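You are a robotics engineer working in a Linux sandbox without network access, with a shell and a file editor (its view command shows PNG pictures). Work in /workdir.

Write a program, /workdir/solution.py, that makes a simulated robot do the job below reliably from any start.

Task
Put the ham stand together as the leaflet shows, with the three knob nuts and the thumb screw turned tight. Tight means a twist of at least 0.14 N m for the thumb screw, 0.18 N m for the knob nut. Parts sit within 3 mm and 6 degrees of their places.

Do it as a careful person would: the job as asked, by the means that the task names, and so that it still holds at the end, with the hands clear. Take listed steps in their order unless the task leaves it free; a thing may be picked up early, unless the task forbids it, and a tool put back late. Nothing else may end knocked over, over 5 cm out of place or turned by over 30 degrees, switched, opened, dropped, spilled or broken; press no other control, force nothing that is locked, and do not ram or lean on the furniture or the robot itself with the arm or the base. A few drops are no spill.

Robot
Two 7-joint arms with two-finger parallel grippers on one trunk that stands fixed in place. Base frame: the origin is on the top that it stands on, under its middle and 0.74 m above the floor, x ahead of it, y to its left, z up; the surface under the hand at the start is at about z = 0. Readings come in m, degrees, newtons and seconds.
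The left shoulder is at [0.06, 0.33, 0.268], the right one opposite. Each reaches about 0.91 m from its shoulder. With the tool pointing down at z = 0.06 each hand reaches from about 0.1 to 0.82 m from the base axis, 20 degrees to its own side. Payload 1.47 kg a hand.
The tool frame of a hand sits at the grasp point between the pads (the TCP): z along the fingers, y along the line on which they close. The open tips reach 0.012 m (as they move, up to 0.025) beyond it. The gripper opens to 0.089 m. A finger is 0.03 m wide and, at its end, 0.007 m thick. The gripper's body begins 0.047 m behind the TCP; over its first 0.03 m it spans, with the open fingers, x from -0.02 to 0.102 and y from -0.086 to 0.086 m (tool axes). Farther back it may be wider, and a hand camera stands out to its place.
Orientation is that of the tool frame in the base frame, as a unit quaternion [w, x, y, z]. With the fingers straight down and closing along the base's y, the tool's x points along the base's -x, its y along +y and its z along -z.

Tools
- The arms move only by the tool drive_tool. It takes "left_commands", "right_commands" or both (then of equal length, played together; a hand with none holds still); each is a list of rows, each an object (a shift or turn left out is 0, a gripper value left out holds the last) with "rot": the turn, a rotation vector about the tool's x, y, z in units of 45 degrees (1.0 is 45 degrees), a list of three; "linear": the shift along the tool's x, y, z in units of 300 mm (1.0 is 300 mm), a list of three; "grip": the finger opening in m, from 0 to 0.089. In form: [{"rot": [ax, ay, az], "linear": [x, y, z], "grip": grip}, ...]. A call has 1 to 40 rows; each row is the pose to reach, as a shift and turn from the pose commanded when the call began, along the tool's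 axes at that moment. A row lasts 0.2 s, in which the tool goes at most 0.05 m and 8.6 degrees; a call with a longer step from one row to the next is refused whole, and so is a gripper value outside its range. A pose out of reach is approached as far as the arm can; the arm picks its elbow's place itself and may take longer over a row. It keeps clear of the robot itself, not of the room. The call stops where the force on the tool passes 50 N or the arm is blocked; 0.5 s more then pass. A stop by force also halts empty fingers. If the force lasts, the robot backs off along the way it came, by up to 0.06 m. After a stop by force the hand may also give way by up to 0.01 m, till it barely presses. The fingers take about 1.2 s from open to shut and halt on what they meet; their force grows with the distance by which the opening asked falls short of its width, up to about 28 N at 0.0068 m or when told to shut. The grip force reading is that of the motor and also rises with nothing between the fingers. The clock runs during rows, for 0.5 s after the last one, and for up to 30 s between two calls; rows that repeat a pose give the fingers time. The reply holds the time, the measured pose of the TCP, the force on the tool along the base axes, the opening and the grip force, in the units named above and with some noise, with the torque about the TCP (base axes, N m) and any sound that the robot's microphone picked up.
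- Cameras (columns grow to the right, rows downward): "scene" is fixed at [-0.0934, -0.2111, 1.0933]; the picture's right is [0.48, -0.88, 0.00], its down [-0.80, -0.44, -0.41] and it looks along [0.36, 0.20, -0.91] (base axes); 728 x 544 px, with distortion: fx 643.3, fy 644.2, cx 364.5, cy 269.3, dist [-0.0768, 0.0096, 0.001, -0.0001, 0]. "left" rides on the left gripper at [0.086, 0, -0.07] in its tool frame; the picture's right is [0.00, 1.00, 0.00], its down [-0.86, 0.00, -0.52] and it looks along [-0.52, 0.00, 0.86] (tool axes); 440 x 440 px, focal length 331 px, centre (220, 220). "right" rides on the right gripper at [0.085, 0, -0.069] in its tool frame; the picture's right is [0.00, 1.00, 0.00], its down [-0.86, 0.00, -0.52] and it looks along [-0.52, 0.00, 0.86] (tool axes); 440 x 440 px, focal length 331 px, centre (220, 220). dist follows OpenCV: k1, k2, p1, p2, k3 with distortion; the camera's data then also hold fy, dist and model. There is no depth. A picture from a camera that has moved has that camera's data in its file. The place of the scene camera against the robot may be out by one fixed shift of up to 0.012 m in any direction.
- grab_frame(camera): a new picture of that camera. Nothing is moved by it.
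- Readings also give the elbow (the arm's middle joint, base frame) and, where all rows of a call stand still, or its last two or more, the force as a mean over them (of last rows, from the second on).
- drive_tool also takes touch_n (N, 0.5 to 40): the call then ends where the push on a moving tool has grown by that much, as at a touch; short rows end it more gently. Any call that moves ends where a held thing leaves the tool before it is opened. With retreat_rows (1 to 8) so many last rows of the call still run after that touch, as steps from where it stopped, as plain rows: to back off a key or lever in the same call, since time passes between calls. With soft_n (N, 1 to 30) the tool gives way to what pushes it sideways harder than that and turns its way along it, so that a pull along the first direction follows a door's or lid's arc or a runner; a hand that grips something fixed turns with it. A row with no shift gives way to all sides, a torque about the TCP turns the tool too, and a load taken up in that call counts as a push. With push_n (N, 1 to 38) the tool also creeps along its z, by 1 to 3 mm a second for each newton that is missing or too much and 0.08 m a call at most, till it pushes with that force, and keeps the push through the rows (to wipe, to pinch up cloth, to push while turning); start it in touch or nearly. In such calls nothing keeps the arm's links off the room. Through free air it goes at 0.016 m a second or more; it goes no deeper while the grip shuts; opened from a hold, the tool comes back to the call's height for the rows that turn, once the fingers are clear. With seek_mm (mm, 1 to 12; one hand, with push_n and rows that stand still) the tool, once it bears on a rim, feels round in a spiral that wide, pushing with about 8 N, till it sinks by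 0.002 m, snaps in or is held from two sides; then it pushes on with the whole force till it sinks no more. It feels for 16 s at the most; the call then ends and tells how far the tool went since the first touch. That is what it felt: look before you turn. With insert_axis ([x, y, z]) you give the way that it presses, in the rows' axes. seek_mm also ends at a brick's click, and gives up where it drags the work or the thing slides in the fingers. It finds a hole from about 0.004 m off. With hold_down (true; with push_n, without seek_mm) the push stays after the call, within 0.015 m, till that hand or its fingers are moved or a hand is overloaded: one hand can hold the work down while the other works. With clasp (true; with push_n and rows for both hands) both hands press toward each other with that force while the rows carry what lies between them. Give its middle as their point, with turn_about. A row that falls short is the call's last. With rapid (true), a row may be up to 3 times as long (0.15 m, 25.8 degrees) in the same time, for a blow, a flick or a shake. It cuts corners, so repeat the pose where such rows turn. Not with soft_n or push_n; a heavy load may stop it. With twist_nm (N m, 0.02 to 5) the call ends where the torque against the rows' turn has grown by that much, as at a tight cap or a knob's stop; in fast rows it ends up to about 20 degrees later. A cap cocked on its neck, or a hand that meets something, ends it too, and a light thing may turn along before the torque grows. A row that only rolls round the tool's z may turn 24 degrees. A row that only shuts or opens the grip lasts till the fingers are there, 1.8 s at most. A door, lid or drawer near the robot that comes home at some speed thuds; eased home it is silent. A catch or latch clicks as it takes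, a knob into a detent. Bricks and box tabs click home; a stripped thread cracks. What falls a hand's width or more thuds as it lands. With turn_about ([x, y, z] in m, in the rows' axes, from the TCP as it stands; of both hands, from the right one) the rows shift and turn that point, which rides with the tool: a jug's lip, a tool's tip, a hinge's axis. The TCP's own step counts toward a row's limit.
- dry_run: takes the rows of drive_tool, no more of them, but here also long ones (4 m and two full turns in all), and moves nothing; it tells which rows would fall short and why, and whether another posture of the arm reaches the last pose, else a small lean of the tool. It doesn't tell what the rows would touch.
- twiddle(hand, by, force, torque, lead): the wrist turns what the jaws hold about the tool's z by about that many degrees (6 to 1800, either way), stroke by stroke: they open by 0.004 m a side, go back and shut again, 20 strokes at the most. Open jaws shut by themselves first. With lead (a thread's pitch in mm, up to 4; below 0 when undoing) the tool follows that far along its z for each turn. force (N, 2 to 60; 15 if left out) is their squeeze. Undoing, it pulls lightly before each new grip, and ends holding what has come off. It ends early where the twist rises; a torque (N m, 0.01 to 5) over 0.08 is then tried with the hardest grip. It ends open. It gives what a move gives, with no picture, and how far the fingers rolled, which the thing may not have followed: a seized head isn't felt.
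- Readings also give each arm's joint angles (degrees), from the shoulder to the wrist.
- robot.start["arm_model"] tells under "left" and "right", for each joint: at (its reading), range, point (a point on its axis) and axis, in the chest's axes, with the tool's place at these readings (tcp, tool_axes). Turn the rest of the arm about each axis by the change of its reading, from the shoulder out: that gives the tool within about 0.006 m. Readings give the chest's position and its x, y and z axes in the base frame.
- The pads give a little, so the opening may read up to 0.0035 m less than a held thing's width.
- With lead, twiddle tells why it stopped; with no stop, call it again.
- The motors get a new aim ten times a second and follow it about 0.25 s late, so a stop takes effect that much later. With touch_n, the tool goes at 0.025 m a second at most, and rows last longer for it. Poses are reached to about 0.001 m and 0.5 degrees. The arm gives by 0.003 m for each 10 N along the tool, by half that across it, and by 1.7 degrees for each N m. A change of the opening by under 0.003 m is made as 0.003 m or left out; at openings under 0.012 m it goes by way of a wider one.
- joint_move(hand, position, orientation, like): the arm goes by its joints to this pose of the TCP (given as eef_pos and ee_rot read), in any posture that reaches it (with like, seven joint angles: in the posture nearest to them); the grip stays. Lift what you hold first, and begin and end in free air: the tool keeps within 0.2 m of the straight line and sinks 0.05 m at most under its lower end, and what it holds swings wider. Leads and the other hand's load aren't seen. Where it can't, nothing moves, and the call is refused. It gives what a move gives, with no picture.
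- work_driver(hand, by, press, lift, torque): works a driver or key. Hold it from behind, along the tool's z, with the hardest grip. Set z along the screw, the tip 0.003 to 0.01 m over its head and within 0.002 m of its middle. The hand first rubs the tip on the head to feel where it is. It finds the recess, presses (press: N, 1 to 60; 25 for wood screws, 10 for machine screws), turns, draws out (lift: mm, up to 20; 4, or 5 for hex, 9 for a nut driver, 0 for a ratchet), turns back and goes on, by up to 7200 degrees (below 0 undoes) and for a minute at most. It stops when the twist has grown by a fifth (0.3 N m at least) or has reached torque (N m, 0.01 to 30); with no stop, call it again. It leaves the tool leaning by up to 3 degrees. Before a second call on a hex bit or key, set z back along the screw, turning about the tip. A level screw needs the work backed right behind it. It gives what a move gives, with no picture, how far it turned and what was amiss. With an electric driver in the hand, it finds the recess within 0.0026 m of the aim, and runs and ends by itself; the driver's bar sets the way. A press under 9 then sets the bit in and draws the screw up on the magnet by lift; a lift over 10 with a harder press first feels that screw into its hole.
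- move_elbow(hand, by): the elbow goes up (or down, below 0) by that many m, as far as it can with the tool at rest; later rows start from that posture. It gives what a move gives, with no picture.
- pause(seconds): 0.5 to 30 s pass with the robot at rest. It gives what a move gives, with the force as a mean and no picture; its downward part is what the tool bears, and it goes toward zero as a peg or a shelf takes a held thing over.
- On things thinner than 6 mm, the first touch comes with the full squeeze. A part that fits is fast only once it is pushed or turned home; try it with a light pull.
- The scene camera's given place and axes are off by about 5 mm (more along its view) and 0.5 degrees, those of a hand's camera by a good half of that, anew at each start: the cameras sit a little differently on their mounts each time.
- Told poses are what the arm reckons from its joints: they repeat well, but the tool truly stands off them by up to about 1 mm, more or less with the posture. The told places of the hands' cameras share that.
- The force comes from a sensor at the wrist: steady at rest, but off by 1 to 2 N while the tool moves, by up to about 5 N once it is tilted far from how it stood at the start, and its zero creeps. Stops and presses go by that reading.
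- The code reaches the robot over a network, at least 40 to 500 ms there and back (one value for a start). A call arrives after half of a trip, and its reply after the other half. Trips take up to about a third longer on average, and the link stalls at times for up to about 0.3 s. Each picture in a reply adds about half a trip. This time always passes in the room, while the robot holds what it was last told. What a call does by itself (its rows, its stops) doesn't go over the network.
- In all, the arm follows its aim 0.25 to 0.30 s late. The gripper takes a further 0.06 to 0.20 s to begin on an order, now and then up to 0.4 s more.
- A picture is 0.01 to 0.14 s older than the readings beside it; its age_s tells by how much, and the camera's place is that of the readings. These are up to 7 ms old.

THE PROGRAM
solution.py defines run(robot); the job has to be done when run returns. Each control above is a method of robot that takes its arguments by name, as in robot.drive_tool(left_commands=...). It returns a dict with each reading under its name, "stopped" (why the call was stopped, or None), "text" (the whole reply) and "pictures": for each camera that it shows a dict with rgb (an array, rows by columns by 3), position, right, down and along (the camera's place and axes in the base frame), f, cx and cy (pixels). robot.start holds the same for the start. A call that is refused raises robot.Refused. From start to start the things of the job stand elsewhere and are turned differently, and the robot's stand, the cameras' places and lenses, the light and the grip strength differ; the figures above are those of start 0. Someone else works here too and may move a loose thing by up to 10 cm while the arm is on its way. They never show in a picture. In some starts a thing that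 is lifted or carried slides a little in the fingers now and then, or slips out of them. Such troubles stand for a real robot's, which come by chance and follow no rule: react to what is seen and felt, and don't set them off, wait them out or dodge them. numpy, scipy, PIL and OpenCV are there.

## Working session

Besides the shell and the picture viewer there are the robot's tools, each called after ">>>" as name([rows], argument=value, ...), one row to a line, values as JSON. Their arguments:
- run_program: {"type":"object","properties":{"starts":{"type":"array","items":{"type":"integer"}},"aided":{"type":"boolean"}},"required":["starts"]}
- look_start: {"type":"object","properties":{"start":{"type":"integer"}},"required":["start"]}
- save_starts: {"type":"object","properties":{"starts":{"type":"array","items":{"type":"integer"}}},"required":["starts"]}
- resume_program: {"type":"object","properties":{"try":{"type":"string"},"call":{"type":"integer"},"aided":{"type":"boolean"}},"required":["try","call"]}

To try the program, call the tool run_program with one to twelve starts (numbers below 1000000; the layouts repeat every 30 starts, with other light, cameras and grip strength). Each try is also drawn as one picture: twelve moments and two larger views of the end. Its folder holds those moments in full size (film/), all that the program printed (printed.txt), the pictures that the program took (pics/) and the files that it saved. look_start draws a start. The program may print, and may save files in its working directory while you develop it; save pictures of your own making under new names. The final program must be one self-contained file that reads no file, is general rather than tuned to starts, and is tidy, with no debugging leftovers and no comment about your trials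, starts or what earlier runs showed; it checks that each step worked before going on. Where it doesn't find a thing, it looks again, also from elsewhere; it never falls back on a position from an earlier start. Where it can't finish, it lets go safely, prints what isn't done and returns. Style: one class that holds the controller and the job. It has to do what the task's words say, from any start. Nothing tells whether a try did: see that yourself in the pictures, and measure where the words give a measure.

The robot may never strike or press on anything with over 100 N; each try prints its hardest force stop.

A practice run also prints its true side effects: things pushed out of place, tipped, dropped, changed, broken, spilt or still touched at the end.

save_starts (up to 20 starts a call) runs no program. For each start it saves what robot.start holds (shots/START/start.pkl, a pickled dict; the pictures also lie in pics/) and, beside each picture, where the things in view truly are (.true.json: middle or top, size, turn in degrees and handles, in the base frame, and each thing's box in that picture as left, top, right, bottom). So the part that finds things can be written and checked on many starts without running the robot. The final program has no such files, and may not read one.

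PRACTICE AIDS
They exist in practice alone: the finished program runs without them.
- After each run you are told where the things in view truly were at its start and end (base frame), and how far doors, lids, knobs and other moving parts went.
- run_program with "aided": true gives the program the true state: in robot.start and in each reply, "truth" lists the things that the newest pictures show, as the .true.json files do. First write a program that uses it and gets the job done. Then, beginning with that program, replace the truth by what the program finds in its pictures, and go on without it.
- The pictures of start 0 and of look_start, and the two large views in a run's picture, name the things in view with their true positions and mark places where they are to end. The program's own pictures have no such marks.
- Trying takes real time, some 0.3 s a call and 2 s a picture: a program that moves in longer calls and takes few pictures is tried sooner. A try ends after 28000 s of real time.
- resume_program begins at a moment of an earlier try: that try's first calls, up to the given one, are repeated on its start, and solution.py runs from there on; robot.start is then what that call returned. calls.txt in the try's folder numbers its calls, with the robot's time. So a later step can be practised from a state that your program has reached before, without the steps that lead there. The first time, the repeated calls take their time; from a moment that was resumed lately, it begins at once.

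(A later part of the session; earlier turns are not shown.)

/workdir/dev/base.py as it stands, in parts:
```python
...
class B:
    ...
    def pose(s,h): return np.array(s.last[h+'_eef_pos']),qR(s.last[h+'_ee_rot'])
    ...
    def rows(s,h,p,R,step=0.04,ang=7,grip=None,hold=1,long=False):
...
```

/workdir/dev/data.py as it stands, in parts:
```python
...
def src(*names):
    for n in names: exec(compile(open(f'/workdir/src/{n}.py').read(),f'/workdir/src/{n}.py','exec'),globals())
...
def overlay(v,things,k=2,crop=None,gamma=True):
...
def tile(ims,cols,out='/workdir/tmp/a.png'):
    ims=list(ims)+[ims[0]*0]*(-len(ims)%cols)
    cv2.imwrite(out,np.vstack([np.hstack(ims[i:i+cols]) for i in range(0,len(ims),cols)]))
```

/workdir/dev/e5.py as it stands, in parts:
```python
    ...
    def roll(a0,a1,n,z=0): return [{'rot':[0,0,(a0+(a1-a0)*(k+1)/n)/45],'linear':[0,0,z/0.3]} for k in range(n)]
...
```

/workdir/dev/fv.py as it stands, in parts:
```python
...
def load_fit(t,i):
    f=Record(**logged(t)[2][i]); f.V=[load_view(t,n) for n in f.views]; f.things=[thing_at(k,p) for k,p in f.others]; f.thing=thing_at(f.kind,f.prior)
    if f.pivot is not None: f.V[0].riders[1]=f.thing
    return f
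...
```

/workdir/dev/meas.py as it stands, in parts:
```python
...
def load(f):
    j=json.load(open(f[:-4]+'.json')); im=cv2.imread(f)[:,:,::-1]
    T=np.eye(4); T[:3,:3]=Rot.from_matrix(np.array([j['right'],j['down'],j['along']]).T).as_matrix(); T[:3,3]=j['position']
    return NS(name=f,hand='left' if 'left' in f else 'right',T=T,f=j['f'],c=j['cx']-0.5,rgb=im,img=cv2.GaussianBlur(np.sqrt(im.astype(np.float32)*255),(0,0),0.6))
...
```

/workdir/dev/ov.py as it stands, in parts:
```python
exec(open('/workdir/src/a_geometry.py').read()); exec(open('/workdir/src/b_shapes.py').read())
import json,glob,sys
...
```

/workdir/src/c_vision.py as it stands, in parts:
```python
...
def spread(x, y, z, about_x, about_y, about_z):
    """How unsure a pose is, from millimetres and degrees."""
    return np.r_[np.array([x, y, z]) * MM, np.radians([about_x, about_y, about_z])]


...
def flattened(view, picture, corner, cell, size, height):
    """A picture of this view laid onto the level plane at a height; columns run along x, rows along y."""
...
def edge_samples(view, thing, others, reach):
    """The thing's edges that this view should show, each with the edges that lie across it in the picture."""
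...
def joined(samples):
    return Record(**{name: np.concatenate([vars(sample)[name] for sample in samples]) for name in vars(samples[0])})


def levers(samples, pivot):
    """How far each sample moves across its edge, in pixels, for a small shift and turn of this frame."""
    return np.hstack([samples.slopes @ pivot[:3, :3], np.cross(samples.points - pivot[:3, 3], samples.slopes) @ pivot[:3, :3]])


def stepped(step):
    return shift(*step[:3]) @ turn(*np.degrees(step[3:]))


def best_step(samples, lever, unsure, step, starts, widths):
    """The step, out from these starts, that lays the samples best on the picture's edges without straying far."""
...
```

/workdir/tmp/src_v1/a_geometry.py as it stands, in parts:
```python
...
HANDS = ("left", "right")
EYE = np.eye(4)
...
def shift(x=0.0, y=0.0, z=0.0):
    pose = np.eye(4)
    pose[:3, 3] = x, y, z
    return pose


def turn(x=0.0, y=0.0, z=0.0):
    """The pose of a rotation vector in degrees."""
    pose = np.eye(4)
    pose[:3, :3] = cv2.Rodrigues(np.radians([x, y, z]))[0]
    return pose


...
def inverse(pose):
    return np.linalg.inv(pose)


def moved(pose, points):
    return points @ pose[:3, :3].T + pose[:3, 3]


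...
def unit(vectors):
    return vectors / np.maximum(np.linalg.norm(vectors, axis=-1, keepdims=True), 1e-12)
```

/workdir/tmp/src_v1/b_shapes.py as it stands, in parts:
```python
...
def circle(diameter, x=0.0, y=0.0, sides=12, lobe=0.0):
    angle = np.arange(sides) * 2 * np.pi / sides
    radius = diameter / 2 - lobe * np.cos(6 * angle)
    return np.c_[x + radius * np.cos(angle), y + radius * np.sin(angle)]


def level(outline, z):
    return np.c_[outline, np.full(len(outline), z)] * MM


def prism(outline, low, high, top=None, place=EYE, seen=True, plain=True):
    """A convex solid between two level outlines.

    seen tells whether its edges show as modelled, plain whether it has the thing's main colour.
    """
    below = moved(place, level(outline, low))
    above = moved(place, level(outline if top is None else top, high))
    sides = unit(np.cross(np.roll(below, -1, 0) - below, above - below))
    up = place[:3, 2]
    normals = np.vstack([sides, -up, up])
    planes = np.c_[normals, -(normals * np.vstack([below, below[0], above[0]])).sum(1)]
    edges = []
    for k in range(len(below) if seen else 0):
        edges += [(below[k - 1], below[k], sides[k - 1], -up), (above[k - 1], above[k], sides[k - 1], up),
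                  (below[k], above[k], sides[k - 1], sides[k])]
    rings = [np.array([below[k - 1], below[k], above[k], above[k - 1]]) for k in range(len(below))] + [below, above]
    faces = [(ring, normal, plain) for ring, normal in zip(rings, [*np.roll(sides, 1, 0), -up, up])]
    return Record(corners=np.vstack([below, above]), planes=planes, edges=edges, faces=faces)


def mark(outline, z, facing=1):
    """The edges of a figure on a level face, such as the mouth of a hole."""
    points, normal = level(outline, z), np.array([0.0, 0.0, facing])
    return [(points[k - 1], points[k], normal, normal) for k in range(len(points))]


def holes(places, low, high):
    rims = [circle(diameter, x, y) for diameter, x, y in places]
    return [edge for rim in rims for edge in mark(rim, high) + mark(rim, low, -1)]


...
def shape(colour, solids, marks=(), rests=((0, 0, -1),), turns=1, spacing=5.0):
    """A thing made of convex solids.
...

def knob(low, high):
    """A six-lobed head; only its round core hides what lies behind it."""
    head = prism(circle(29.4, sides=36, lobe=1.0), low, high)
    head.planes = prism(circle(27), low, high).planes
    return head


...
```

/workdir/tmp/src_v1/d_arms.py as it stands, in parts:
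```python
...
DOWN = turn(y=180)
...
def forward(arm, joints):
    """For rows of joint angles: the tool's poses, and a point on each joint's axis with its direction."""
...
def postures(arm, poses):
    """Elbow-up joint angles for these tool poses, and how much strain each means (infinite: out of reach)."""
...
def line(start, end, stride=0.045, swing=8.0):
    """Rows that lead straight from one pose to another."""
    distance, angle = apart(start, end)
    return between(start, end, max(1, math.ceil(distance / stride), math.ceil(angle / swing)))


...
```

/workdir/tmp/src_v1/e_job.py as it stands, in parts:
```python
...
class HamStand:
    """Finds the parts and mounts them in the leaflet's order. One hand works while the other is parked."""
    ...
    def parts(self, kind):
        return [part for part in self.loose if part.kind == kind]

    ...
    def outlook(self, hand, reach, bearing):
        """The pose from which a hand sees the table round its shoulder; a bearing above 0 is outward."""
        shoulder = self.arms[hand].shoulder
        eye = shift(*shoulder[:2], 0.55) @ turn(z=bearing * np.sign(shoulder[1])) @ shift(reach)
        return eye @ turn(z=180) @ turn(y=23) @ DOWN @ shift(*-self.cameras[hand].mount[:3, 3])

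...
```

```bash
cd /workdir; export OMP_NUM_THREADS=1 OPENBLAS_NUM_THREADS=1; grep -h "fit.*nut" runs/013_start{17,19,2,6}/dbg.txt | cut -c1-140; python3 dev/fv.py 4 140 3 013_start17:10:r 013_start17:11:r 013_start17:12:r 013_start17:14:r 013_start19:9:r 013_start19:10:r 013_start19:11:r 013_start6:18:r
```

```text
   fit 10 nut  0.59/0.64 L295 [1.7, 0.1, -0.1] 2.7d err [1.5, -0.2, -0.6] yaw-3 tilt 0/0
   fit 11 nut  0.61/0.64 L374 [0.2, 0.4, -0.1] 1.8d err [1.7, 0.2, -0.7] yaw-1 tilt 0/0
   fit 12 nut held 0.46/0.65 L459 [-6.5, -1.8, -5.4] 1.6d err [-5.1, -1.1, -5.0] yaw-1 tilt 2/1
   fit 14 nut held 0.76/0.78 L237 [0.1, 0.1, 0.1] 0.1d err [-5.6, -1.2, -5.0] yaw-1 tilt 0/2
   fit 16 nut  0.28/0.24 L259 NONE
   misfit first knob nut [-0.6, 0.6, 6.7] 0.2
   fit 17 nut  0.63/0.68 L296 [1.2, -0.1, -0.1] 2.3d err [-0.2, -0.1, -0.6] yaw-1 tilt 0/0
   fit 18 nut  0.60/0.69 L387 [-4.8, 0.5, -6.1] 3.7d err [-5.0, 0.4, -6.7] yaw1 tilt 3/0
   fit 7 nut  0.67/0.75 L290 [-1.4, 0.5, -4.7] 4.0d err [-2.6, -0.4, -5.2] yaw0 tilt 4/0
   fit 8 nut  0.71/0.71 L372 [-0.6, -0.4, 0.1] 0.3d err [-3.2, -0.8, -5.1] yaw0 tilt 4/0
   fit 9 nut  0.64/0.69 L277 [0.1, -1.1, 0.1] 0.6d err [0.0, -1.0, -0.4] yaw-2 tilt 0/0
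   fit 10 nut  0.64/0.62 L359 [1.0, -0.4, -0.1] 0.9d err [1.1, -1.4, -0.5] yaw-1 tilt 0/0
   fit 11 nut held 0.57/0.74 L461 [-8.2, -2.1, -6.4] 0.5d err [-7.6, -2.0, -6.3] yaw-0 tilt 0/0
   fit 13 nut held 0.80/0.81 L217 [0.0, -0.0, 0.0] 0.1d err [-7.3, -1.7, -6.2] yaw-1 tilt 0/0
   fit 15 nut  0.34/0.37 L299 NONE
   misfit first knob nut [0.2, 0.5, 5.5] 0.3
   fit 16 nut  0.65/0.74 L313 [-1.0, -1.1, -3.8] 4.2d err [-1.3, -2.2, -4.3] yaw0 tilt 4/0
   fit 17 nut  0.67/0.69 L405 [-0.3, -0.0, -0.1] 0.3d err [-1.6, -2.3, -4.4] yaw1 tilt 4/0
   fit 18 nut held 0.62/0.65 L508 [-0.4, 0.6, 0.3] 0.3d err [-3.6, -0.6, -3.6] yaw1 tilt 1/4
   fit 20 nut held 0.77/0.77 L289 [-0.1, 0.1, 0.1] 0.1d err [-3.0, -1.5, -3.3] yaw1 tilt 0/3
   fit 22 nut held 0.32/0.63 L508 [2.3, 2.0, 5.3] 2.8d err [5.2, 2.9, -5.7] yaw0 tilt 3/3
   fit 24 nut held 0.63/0.66 L526 [-0.1, -0.0, 0.1] 0.1d err [4.9, 2.8, -4.9] yaw0 tilt 0/0
   fit 26 nut held 0.30/0.67 L499 [0.4, 1.9, 1.8] 0.5d err [1.6, 5.4, -6.5] yaw-0 tilt 1/1
   fit 27 nut  0.67/0.74 L277 [3.2, 1.1, -3.9] 3.7d err [1.7, 0.8, -4.4] yaw-1 tilt 4/0
   fit 28 nut  0.68/0.70 L357 [0.6, 0.0, -0.1] 2.6d err [2.3, 0.9, -4.5] yaw1 tilt 4/0
   fit 29 nut held 0.71/0.72 L456 [0.5, 0.2, 0.2] 0.2d err [2.5, 1.3, -3.4] yaw0 tilt 0/3
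   fit 31 nut held 0.69/0.70 L456 [0.0, -0.1, 0.0] 0.2d err [3.2, 1.9, -3.9] yaw0 tilt 0/3
   fit 33 nut  0.31/0.51 L282 [3.0, 7.9, 9.3] 23.9d err [-27.5, 32.5, 9.1] yaw-21 tilt 5/132
   misfit first knob nut [-8.1, 2.9, 18.0] 5.4
   fit 7 nut  0.66/0.74 L294 [-2.0, -0.2, -4.1] 3.9d err [-1.8, -0.6, -4.6] yaw0 tilt 4/0
   fit 8 nut  0.65/0.68 L380 [-0.0, -0.2, -0.0] 0.7d err [-1.9, -0.8, -4.6] yaw-1 tilt 4/0
   fit 9 nut held 0.63/0.68 L480 [-0.6, -0.7, 0.2] 0.4d err [-3.1, -1.7, -4.0] yaw-0 tilt 1/4
   fit 11 nut held 0.73/0.73 L391 [-0.2, -0.1, -0.1] 0.1d err [-3.2, -1.9, -4.3] yaw-0 tilt 0/4
   fit 13 nut  0.30/0.58 L293 [0.9, -5.0, -11.1] 7.3d err [-3.6, -1.5, -10.7] yaw5 tilt 7/34
   misfit first knob nut [3.9, -0.2, -2.6] 7.3
   fit 17 nut  0.34/0.50 L123 [1.1, 5.2, 4.1] 5.2d err [-11.5, 21.8, -5.6] yaw-15 tilt 11/90
   fit 18 nut  0.00/0.00 L0 NONE
   fit 22 nut  0.36/0.37 L219 NONE
   fit 23 nut  0.34/0.34 L220 NONE
   fit 17 nut  0.63/0.70 L299 [-1.3, -0.7, -4.0] 5.4d err [-1.4, -0.9, -4.5] yaw1 tilt 5/0
   fit 18 nut  0.62/0.64 L384 [-0.5, 0.1, -0.2] 2.4d err [-1.9, -0.8, -4.7] yaw-2 tilt 5/0
   fit 19 nut held 0.60/0.63 L499 [-1.8, -0.4, 0.2] 0.1d err [-4.4, -0.6, -4.2] yaw-3 tilt 0/3
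   fit 21 nut held 0.74/0.76 L286 [0.2, -0.3, 0.0] 0.4d err [-4.6, -1.9, -4.7] yaw-2 tilt 1/3
   fit 23 nut  0.21/0.21 L301 NONE
   misfit first knob nut [-1.3, -0.3, 7.6] 0.3
   fit 24 nut  0.61/0.69 L295 [0.1, -1.5, -3.6] 4.8d err [-0.2, -1.4, -4.1] yaw0 tilt 5/0
   fit 25 nut  0.07/0.07 L403 NONE
```

View /workdir/tmp/a.png

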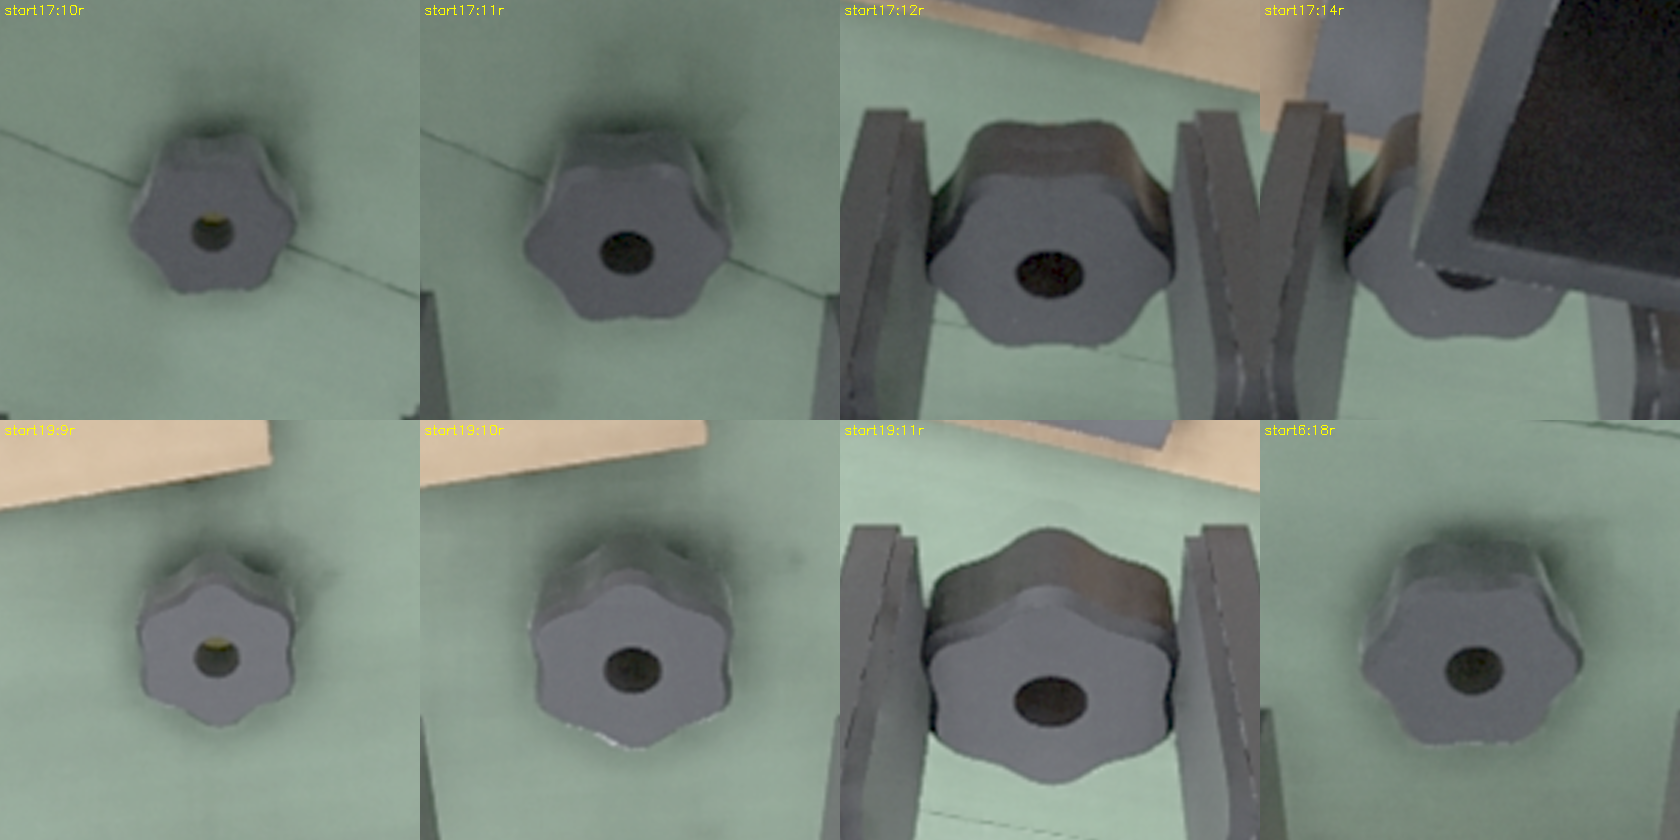

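```bash
cd /workdir; export OMP_NUM_THREADS=1 OPENBLAS_NUM_THREADS=1; grep -h "fingers<grasp" runs/013_start{17,19,2,6}/dbg.txt | cut -c1-170
cat > dev/r1.py <<'E'
exec(open('/workdir/dev/fv.py').read().split("if __name__")[0])
def rect(v,c,z,half=.022,cell=.0001):
    n=int(2*half/cell); im=flattened(v,(np.sqrt(v.rgb[:,:,::-1]/255.)*255).astype(np.uint8),np.array(c[:2])-half,cell,(n,n),z)
    for k in range(-20,21,5):
        p=int(n/2+k*.001/cell); cv2.line(im,(p,0),(p,8),(0,255,255)); cv2.line(im,(0,p),(8,p),(0,255,255))
    for r in (4,14,15.5): cv2.circle(im,(n//2,n//2),int(r*.001/cell),(255,0,255),1)
    return im
ims=[]
for t,i in (('013_start17',10),('013_start17',11),('013_start19',9),('013_start19',10),('013_start6',17),('013_start6',18),('013_start2',7),('013_start2',8)):
    f=load_fit(t,i); T=min([u for u in f.truth if u['name']=='knob nut'],key=lambda u:math.dist(u['centre'],f.prior[:3,3]))
    print(T['centre'],T['yaw'],T.get('size'),T.get('foot_top_z')); ims.append(rect(f.V[-1],T['centre'],.019))
tile(ims,4)
E
python3 dev/r1.py
```

```text
31 49s drive fingers<grasp r 1  [393.1, 226.0, 80.3] y43.0 F [0.06, 0.15, 0.08] T [0.15, -0.04, 0.02] w 0.03 27.8 j3 9.8  
51 86s drive fingers<grasp r 1  [370.2, 195.1, 80.2] y110.9 F [-0.04, 0.21, 0.05] T [0.02, -0.06, 0.02] w 0.03 28.3 j3 14.7  
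70 114s drive fingers<grasp r 1  [616.8, -270.8, 32.1] y28.2 F [-0.1, 0.04, -0.06] T [-0.01, -0.02, 0.02] w 0.0312 27.9 j3 -8.7  
97 167s drive fingers<grasp l 1  [139.3, -71.0, 26.1] y-6.8 F [0.18, 0.57, 1.91] T [0.07, 0.0, -0.01] w 0.0316 28.1 j3 46.7  
31 49s drive fingers<grasp r 1  [331.4, 202.0, 81.1] y98.9 F [0.18, -0.43, 0.54] T [0.09, -0.08, -0.02] w 0.03 20.8 j3 4.9  
50 76s drive fingers<grasp r 1  [459.8, 149.5, 27.4] y4.0 F [0.11, -0.09, 0.66] T [0.02, 0.03, -0.01] w 0.0315 20.8 j3 -9.7  
68 117s drive fingers<grasp l 1  [214.4, -219.1, 31.4] y-7.8 F [0.11, 0.07, 0.24] T [-0.02, 0.02, -0.01] w 0.0312 20.8 j3 26.1  
158 277s drive fingers<grasp l 1  [475.9, 290.9, 27.4] y27.9 F [0.28, -0.13, 0.0] T [0.03, 0.04, 0.0] w 0.0304 18.7 j3 3.0  
189 329s drive fingers<grasp r 1  [528.8, 135.8, 32.8] y-176.8 F [0.05, -0.14, 0.41] T [0.02, 0.01, 0.0] w 0.0304 21.2 j3 17.6  
31 61s drive fingers<grasp l 1  [507.9, 341.3, 80.9] y-0.3 F [-0.05, -0.16, 0.02] T [0.02, 0.08, 0.01] w 0.03 27.1 j3 6.1  
53 106s drive fingers<grasp r 1  [435.6, 226.8, 32.7] y15.3 F [-0.02, 0.28, -0.05] T [-0.01, -0.02, 0.01] w 0.0304 25.6 j3 14.8  
73 136s drive fingers<grasp r 1  [288.6, -2.7, 52.2] y1.9 F [-0.09, 1.52, 0.07] T [0.06, 0.0, 0.06] w 0.0477 28.0 j3 14.0  
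94 172s drive fingers<grasp r 1  [288.8, -10.6, 52.6] y1.8 F [-0.13, 0.7, 0.24] T [0.32, 0.0, 0.08] w 0.0477 27.4 j3 20.9  
31 71s drive fingers<grasp r 1  [260.3, 218.4, 53.0] y-0.8 F [0.22, 0.33, 0.55] T [0.24, 0.03, 0.02] w 0.0477 27.3 j3 21.2  
45 102s drive fingers<grasp l 1  [438.8, 485.3, 80.2] y89.1 F [-0.31, 0.05, 0.34] T [0.11, -0.03, 0.0] w 0.0301 27.7 j3 -3.2  
65 152s drive fingers<grasp r 1  [260.8, 349.9, 106.2] y89.8 F [0.35, -0.05, 0.65] T [-0.05, 0.0, 0.0] w 0.0301 27.9 j3 5.1  
84 186s drive fingers<grasp r 1  [401.5, 101.4, 27.1] y7.1 F [0.18, 0.57, 1.26] T [-0.02, 0.05, -0.01] w 0.0313 27.9 j3 -15.9  
[0.614, -0.271, 0.01] 89.0 [0.031, 0.031, 0.019] [0.0, 0.019]
[0.614, -0.271, 0.01] 89.0 [0.031, 0.031, 0.019] [0.0, 0.019]
[0.213, -0.218, 0.01] -97.0 [0.031, 0.031, 0.019] [0.0, 0.019]
[0.213, -0.218, 0.01] -97.0 [0.031, 0.031, 0.019] [0.0, 0.019]
[0.404, 0.101, 0.01] 69.0 [0.031, 0.031, 0.019] [0.0, 0.019]
[0.404, 0.101, 0.01] 69.0 [0.031, 0.031, 0.019] [0.0, 0.019]
[0.439, 0.228, 0.01] 121.0 [0.031, 0.031, 0.019] [0.0, 0.019]
[0.439, 0.228, 0.01] 121.0 [0.031, 0.031, 0.019] [0.0, 0.019]
```

View /workdir/tmp/a.png

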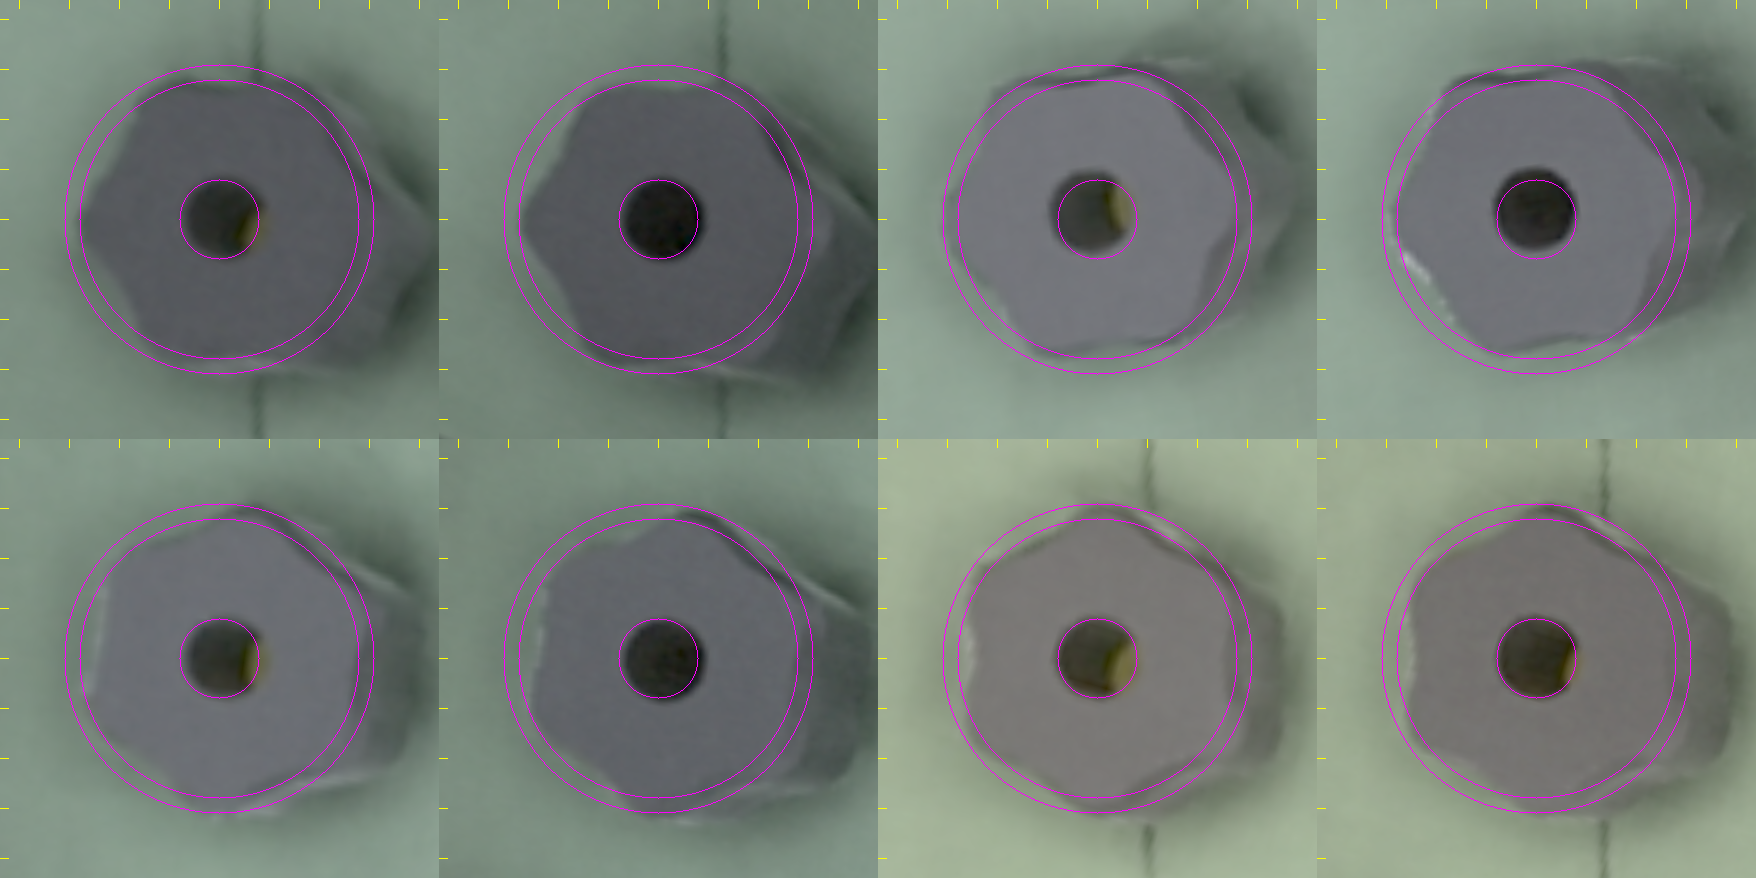

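```bash
cd /workdir; export OMP_NUM_THREADS=1 OPENBLAS_NUM_THREADS=1; cp -r src tmp/src_v2
python3 - <<'E'
p='src/b_shapes.py'; s=open(p).read()
a=s.index('def prism('); b=s.index('def mark(')
s=s[:a]+'''def lofted(layers, place=EYE, seen=True, plain=True):
    """A convex solid through level outlines, each with its height.

    seen tells whether its edges show as modelled, plain whether it has the thing's main colour.
    """
    rings = np.array([moved(place, level(outline, z)) for outline, z in layers])
    ahead, up = np.roll(rings, -1, 1), np.broadcast_to(place[:3, 2], rings[:1].shape)
    sides = unit(np.cross((ahead - rings)[:-1], np.diff(rings, axis=0)))
    around = np.concatenate([-up, sides, up])
    edges = [*zip(*(one.reshape(-1, 3) for one in (rings, ahead, around[:-1], around[1:]))),
             *zip(*(one.reshape(-1, 3) for one in (rings[:-1], rings[1:], np.roll(sides, 1, 1), sides)))]
    outlines = [*np.stack([rings[:-1], ahead[:-1], ahead[1:], rings[1:]], 2).reshape(-1, 4, 3), rings[0], rings[-1]]
    normals = [*sides.reshape(-1, 3), -up[0, 0], up[0, 0]]
    return Record(corners=np.vstack(rings), edges=edges if seen else [],
                  planes=np.array([[*normal, -normal @ outline[0]] for outline, normal in zip(outlines, normals)]),
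                  faces=[(outline, normal, plain) for outline, normal in zip(outlines, normals)])


def prism(outline, low, high, top=None, place=EYE, seen=True, plain=True):
    return lofted([(outline, low), (outline if top is None else top, high)], place, seen, plain)


'''+s[b:]
a=s.index('def knob('); b=s.index('STUDS =')
s=s[:a]+'''def knob(low, high, across=29.2, lobe=1.0, inset=2.0, bevel=1.5):
    """A six-lobed head with a bevelled top; only its round core hides what lies behind it."""
    side = circle(across, sides=36, lobe=lobe)
    head = lofted([(side, low), (side, high - bevel), (side * (1 - inset / across), high)])
    head.planes = prism(circle(across - inset - 2 * lobe), low, high).planes
    return head


'''+s[b:]
open(p,'w').write(s)
E
cat > dev/cal.py <<'E'
# shared-dimension calibration: instances = [(views, pose, others, unsure, pivot)]
exec(open('/workdir/dev/fv.py').read().split("if __name__")[0])
from scipy.spatial import cKDTree
np.set_printoptions(precision=2,suppress=True,linewidth=200)
def calib(build,par,inst,sd=1.0,rounds=((4,1.6),(3,1.1),(3,.8),(3,.8))):
    names=list(par); p=np.array([par[n] for n in names],float); p0=p.copy(); done=np.zeros(len(p)+6*len(inst))
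    uns=np.r_[np.broadcast_to(sd,len(p)),np.concatenate([i.unsure for i in inst])]
    for reach,w in rounds:
        S=build(**dict(zip(names,p))); D=[]
        for k in range(len(p)):
            q=p.copy(); q[k]+=1e-4; S2=build(**dict(zip(names,q))); j=cKDTree(S2.edges[:,:6]).query(S.edges[:,:6])[1]; d=(S2.edges[j,:3]-S.edges[:,:3])/1e-4; d[np.linalg.norm(d,axis=1)>.01]=0; D.append(d)
        D=np.array(D); tree=cKDTree(S.edges[:,:3]); parts=[]; rows=[]
        for n,i in enumerate(inst):
            t=Record(shape=S,pose=i.pose)
            for v in i.V:
                s=edge_samples(v,t,i.others+v.riders[:1],reach)
                if not s: continue
                j=tree.query(moved(inverse(i.pose),s.points))[1]; L=np.zeros((len(j),len(done)))
                L[:,:len(p)]=np.einsum('knc,nc->nk',D[:,j]@i.pose[:3,:3].T,s.slopes); L[:,len(p)+6*n:len(p)+6*n+6]=levers(s,i.pose); parts.append(s); rows.append(L)
        J=joined(parts); tot=best_step(J,np.vstack(rows),uns,done,done[None],(w,w)); st=tot-done; done=tot; p+=st[:len(p)]
        for i,s in zip(inst,st[len(p):].reshape(-1,6)): i.pose=i.pose@stepped(s)
        wt=J.lengths*np.where(J.contour,1,.6); print(' '.join(f'{n}={x:.2f}' for n,x in zip(names,p)),'support %.3f'%(wt@(J.strengths*np.exp(-.5*J.places**2)).max(1)/wt.sum()))
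    print('pose steps',[ (s[:3]*1000).round(1).tolist() for s in done[len(p):].reshape(-1,6)])
    return build(**dict(zip(names,p)))
def pics(S,inst,crop,k,cols):
    ims=[]
    for i in inst:
        for v in i.V:
            keep=v.riders; v.riders=keep[:1]; ims.append(overlay(v,[Record(shape=S,pose=i.pose)],k,(moved(i.pose,S.middle),crop))); v.riders=keep
    tile(ims,cols)
def true_of(f,name): return min([u for u in f.truth if u['name']==name],key=lambda u:math.dist(u['centre'],f.prior[:3,3]))
E
cat > dev/cn.py <<'E'
exec(open('/workdir/dev/cal.py').read())
def build(low,across,lobe,inset,bevel,hole): return shape("black",[knob(low,19,across,lobe,inset,bevel),prism(circle(17),0,low,plain=False,seen=False)],holes([(hole,0,0)],0,19),turns=6)
inst=[]
for t,ks in (('013_start17',(10,11)),('013_start19',(9,10)),('013_start6',(17,18)),('013_start2',(7,8)),('013_start17',(17,18)),('013_start19',(7,8))):
    F=[load_fit(t,k) for k in ks]; T=true_of(F[0],'knob nut'); inst.append(Record(V=[f.V[-1] for f in F],pose=shift(*T['centre'][:2],0)@turn(z=T['yaw']),others=[],unsure=spread(.5,.5,.2,.1,.1,2)))
for t,k in (('013_start17',12),('013_start19',11),('013_start6',19),('013_start2',9)):
    f=load_fit(t,k); T=true_of(f,'knob nut'); inst.append(Record(V=f.V,pose=shift(*T['centre'])@shift(z=-.0095)@turn(z=T['yaw']),others=[],unsure=spread(.5,.5,.5,2,2,2))); print(T['tilt'])
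S=calib(build,dict(low=8,across=29.2,lobe=1,inset=2,bevel=1.5,hole=8.2),inst,rounds=((6,2.5),(4,1.6),(3,1.1),(3,.8),(3,.8)))
pics(S,inst,120,3,4)
E
python3 dev/cn.py
```

```text
1
0
3
4
low=7.18 across=29.39 lobe=1.11 inset=1.98 bevel=1.31 hole=8.75 support 0.557
low=7.32 across=29.58 lobe=1.13 inset=2.39 bevel=1.64 hole=8.78 support 0.708
low=7.32 across=29.61 lobe=1.14 inset=2.51 bevel=1.62 hole=8.79 support 0.725
low=7.35 across=29.64 lobe=1.14 inset=2.59 bevel=1.63 hole=8.79 support 0.729
low=7.38 across=29.66 lobe=1.14 inset=2.64 bevel=1.62 hole=8.78 support 0.731
pose steps [[-0.3, -0.4, -0.1], [1.0, -0.4, -0.1], [0.2, -0.5, -0.2], [-0.2, -0.0, 0.0], [-0.8, 0.1, -0.1], [0.3, 0.1, 0.1], [0.3, -0.0, 0.3], [-0.0, -0.5, 0.4], [0.0, 0.2, 0.4], [-0.1, 1.0, -0.2]]
```

View /workdir/tmp/a.png

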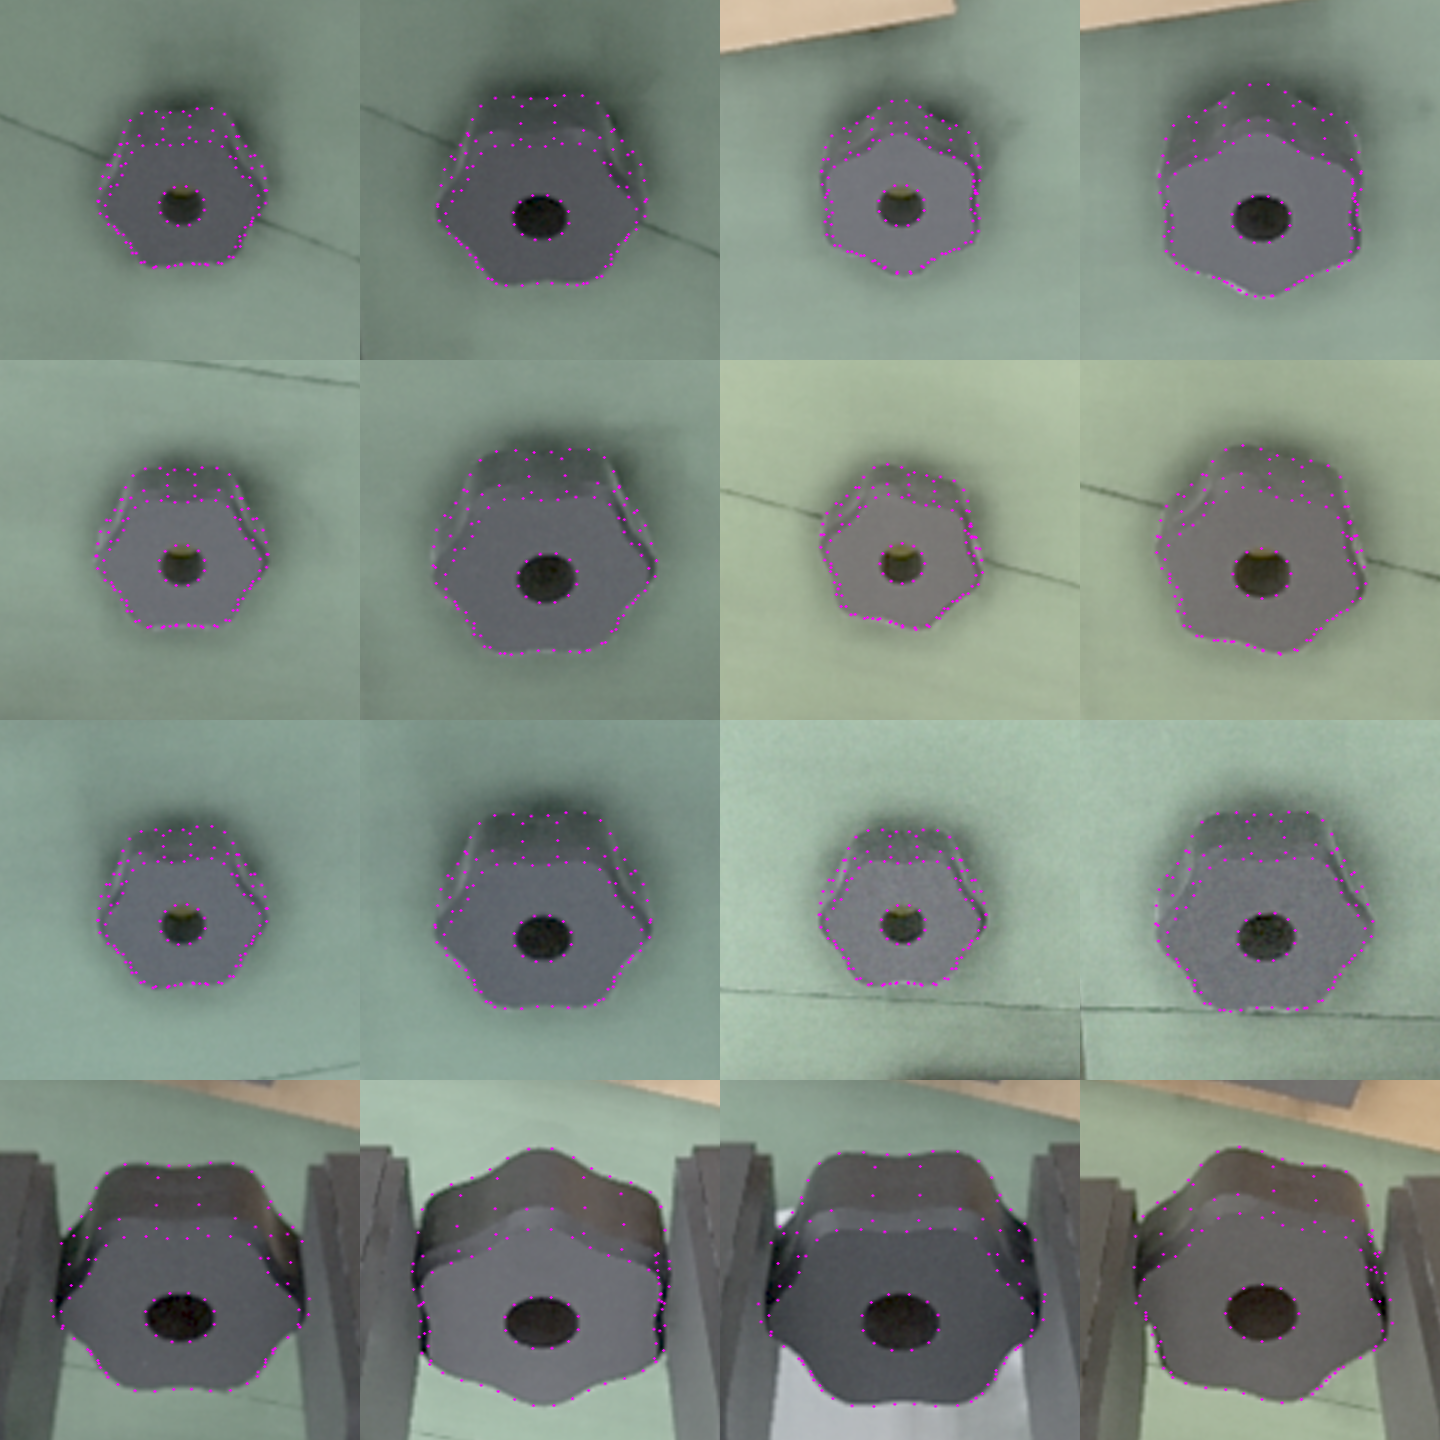

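```bash
cd /workdir; export OMP_NUM_THREADS=1 OPENBLAS_NUM_THREADS=1
cat > dev/p1.py <<'E'
exec(open('/workdir/dev/data.py').read()); src('a_geometry','b_shapes','c_vision','d_arms','e_job')
np.set_printoptions(precision=2,suppress=True,linewidth=200)
st=pickle.load(open('/workdir/shots/0/start.pkl','rb')); f=HamStand(Record(start=st))
for h in HANDS:
  a=f.arms[h]
  for r,b,z in ((.5,70,.35),(.55,70,.35),(.6,70,.35),(.6,70,.32),(.65,70,.3)):
    P=shift(*a.shoulder[:2],z)@turn(z=b*np.sign(a.shoulder[1]))@shift(r)@turn(z=180)@DOWN; q,s=postures(a,P[None]); pts=forward(a,q)[1][0]
    print(h,r,b,z,q[0].round(0),s,pts[3],pts[5],P[:3,3])
  P=f.outlook(h,.42,65); q,s=postures(a,P[None]); print(q,forward(a,q)[1][0][3]); print(a.limits.T)
E
python3 dev/p1.py; grep -h "j3 -\?[4-9][0-9]\." runs/013_*/dbg.txt | cut -c1-250 | head -20
```

```text
left 0.5 70 0.35 [-70.   4.   0.  92.  -0.  84.   0.] [0.01] [0.09 0.4  0.56] [0.21 0.73 0.6 ] [0.23 0.8  0.35]
left 0.55 70 0.35 [-70.  15.   0.  78.  -0.  87.   0.] [0.04] [0.1  0.45 0.54] [0.22 0.78 0.6 ] [0.25 0.85 0.35]
left 0.6 70 0.35 [-70.  29.   0.  58.  -0.  93.   0.] [0.3] [0.12 0.51 0.5 ] [0.24 0.82 0.6 ] [0.27 0.89 0.35]
left 0.6 70 0.32 [-70.  27.   0.  66.  -0.  87.   0.] [0.14] [0.12 0.5  0.51] [0.24 0.82 0.57] [0.27 0.89 0.32]
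left 0.65 70 0.3 [-70.  43.   0.  44.  -0.  94.   0.] [0.8] [0.14 0.55 0.45] [0.26 0.87 0.55] [0.28 0.94 0.3 ]
[[-65.04 -36.05   0.   119.81   0.01  73.23  -0.04]] [0.01 0.21 0.54]
[[-175. -116. -175.   -3. -175.  -95. -175.]
 [ 175.  118.  175.  181.  175.  178.  175.]]
right 0.5 70 0.35 [-70.   4.   0.  92.  -0.  84.  -0.] [0.01] [ 0.09 -0.4   0.56] [ 0.2  -0.73  0.6 ] [ 0.23 -0.8   0.35]
right 0.55 70 0.35 [-70.  15.   0.  78.  -0.  87.  -0.] [0.04] [ 0.1  -0.45  0.54] [ 0.22 -0.78  0.6 ] [ 0.25 -0.85  0.35]
right 0.6 70 0.35 [-70.  29.   0.  58.  -0.  93.  -0.] [0.3] [ 0.12 -0.5   0.5 ] [ 0.24 -0.82  0.6 ] [ 0.27 -0.89  0.35]
right 0.6 70 0.32 [-70.  27.   0.  66.  -0.  87.  -0.] [0.14] [ 0.12 -0.5   0.51] [ 0.24 -0.82  0.57] [ 0.27 -0.89  0.32]
right 0.65 70 0.3 [-70.  43.   0.  44.  -0.  93.  -0.] [0.79] [ 0.14 -0.55  0.45] [ 0.26 -0.87  0.55] [ 0.28 -0.94  0.3 ]
[[-64.94 -36.16   0.   119.8   -0.03  73.36   0.06]] [ 0.   -0.21  0.54]
[[-175. -116. -175.   -3. -175.  -95. -175.]
 [ 175.  118.  175.  181.  175.  178.  175.]]
90 160s drive travel<grasp l 27  [143.9, -71.7, 112.2] y-11.5 F [0.3, 0.1, 0.4] T [0.0, 0.05, 0.0] w 0.0468 0.0 j3 57.3  
91 161s move_ travel<grasp l 0  [144.5, -71.8, 112.4] y-11.5 F [0.1, 0.1, 0.4] T [0.01, 0.01, 0.0] w 0.0468 0.0 j3 57.2  {'left hand out of reach, approached as far as the arm can': 'row 1'}
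93 162s drive move<grasp l 3  [144.9, -72.2, 65.8] y-9.2 F [-0.1, 0.0, 0.3] T [0.01, -0.01, 0.0] w 0.0468 0.0 j3 56.6  
95 163s drive move<grasp l 2  [137.9, -69.5, 60.2] y-7.3 F [0.4, -0.1, 0.5] T [0.03, 0.07, 0.0] w 0.0468 0.0 j3 55.9  
96 165s drive feel<grasp l 8 {'touch_n': 6} [139.3, -70.9, 25.6] y-6.8 F [0.1, -0.1, 0.4] T [0.04, 0.01, 0.0] w 0.0468 0.1 j3 46.6  
97 167s drive fingers<grasp l 1  [139.3, -71.0, 26.1] y-6.8 F [0.18, 0.57, 1.91] T [0.07, 0.0, -0.01] w 0.0316 28.1 j3 46.7  
98 168s drive move<pick l 5  [138.9, -70.1, 75.6] y-6.8 F [0.5, 0.3, 0.0] T [-0.03, 0.07, -0.01] w 0.02 0.0 j3 58.9 stopped in row 5 (left hand): the held thing left the tool 
99 171s drive travel l 9  [340.7, -70.2, 289.9] y0.1 F [0.1, 0.0, 0.1] T [0.03, 0.02, 0.0] w 0.0888 0.1 j3 48.0  
100 172s move_ travel l 0  [340.5, -70.4, 289.5] y0.1 F [0.0, -0.3, 0.3] T [0.06, 0.01, 0.0] w 0.0888 0.1 j3 48.0  {'left hand out of reach, approached as far as the arm can': 'row 1'}
102 175s drive travel l 22  [138.9, -149.1, 289.3] y-85.4 F [0.3, 0.2, 0.7] T [-0.01, 0.04, 0.0] w 0.0888 0.0 j3 61.3  {'left hand out of reach, approached as far as the arm can': 'row 12 (row 12: the arm would meet the other arm; short by 0.016 m an
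103 178s drive travel<grasp l 6  [138.4, -148.0, 287.5] y-84.5 F [0.2, 0.2, 0.6] T [-0.01, 0.04, 0.0] w 0.0472 0.0 j3 61.2  {'left hand out of reach, approached as far as the arm can': 'row 1 (row 1: the arm would meet the other arm; short by 0.027 m
104 181s drive travel<grasp l 10  [139.4, -147.6, 286.4] y-84.5 F [0.2, -0.2, 0.4] T [0.06, 0.03, 0.0] w 0.0472 0.0 j3 61.2  {'left hand out of reach, approached as far as the arm can': 'row 1 (row 1: the arm would meet the other arm; short by 0.015 
105 193s drive travel r 8  [194.8, 176.6, 288.6] y141.0 F [0.1, -0.1, -0.1] T [0.02, 0.01, -0.01] w 0.0884 0.0 j3 40.3  {'right hand out of reach, approached as far as the arm can': 'row 3 (row 3: the arm would meet the other arm; short by 0.011 m an
106 196s drive travel<grasp r 6  [195.0, 176.5, 288.7] y140.8 F [0.1, -0.1, -0.2] T [0.03, 0.02, -0.01] w 0.0468 0.1 j3 40.2  {'right hand out of reach, approached as far as the arm can': 'row 1 (row 1: the arm would meet the other arm; short by 0.03
90 198s drive move<set_in r 2  [201.9, 355.3, 77.1] y14.2 F [0.4, -0.1, 0.4] T [0.02, 0.06, 0.0] w 0.0313 27.4 j3 47.1  
91 201s drive feel<set_in r 9 {'touch_n': 4} [203.2, 355.7, 69.3] y14.1 F [0.8, 0.0, 2.3] T [-0.03, 0.05, 0.0] w 0.0313 27.6 j3 53.5  
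92 202s drive feel<set_in r 2 {'touch_n': 4} [201.6, 356.1, 69.2] y14.3 F [0.1, 0.1, 0.8] T [0.01, 0.06, -0.01] w 0.0313 27.8 j3 55.6 stopped in row 1 (right hand): the force on the tool changed by as much as was asked; the commanded pose now lies on
93 204s drive set_in r 6 {'push_n': 3} [202.0, 355.5, 69.1] y-15.6 F [-0.1, 0.5, 3.2] T [0.02, 0.1, 0.0] w 0.0313 28.3 j3 56.9  
94 206s drive fingers<release r 1  [202.0, 355.1, 67.8] y-15.6 F [0.34, 0.01, 1.0] T [-0.01, 0.06, 0.0] w 0.0431 0.0 j3 56.9  
95 208s drive move<release r 6  [202.2, 355.2, 147.3] y-15.6 F [0.3, 0.3, 0.5] T [-0.04, 0.05, 0.0] w 0.0431 0.1 j3 56.7  
```

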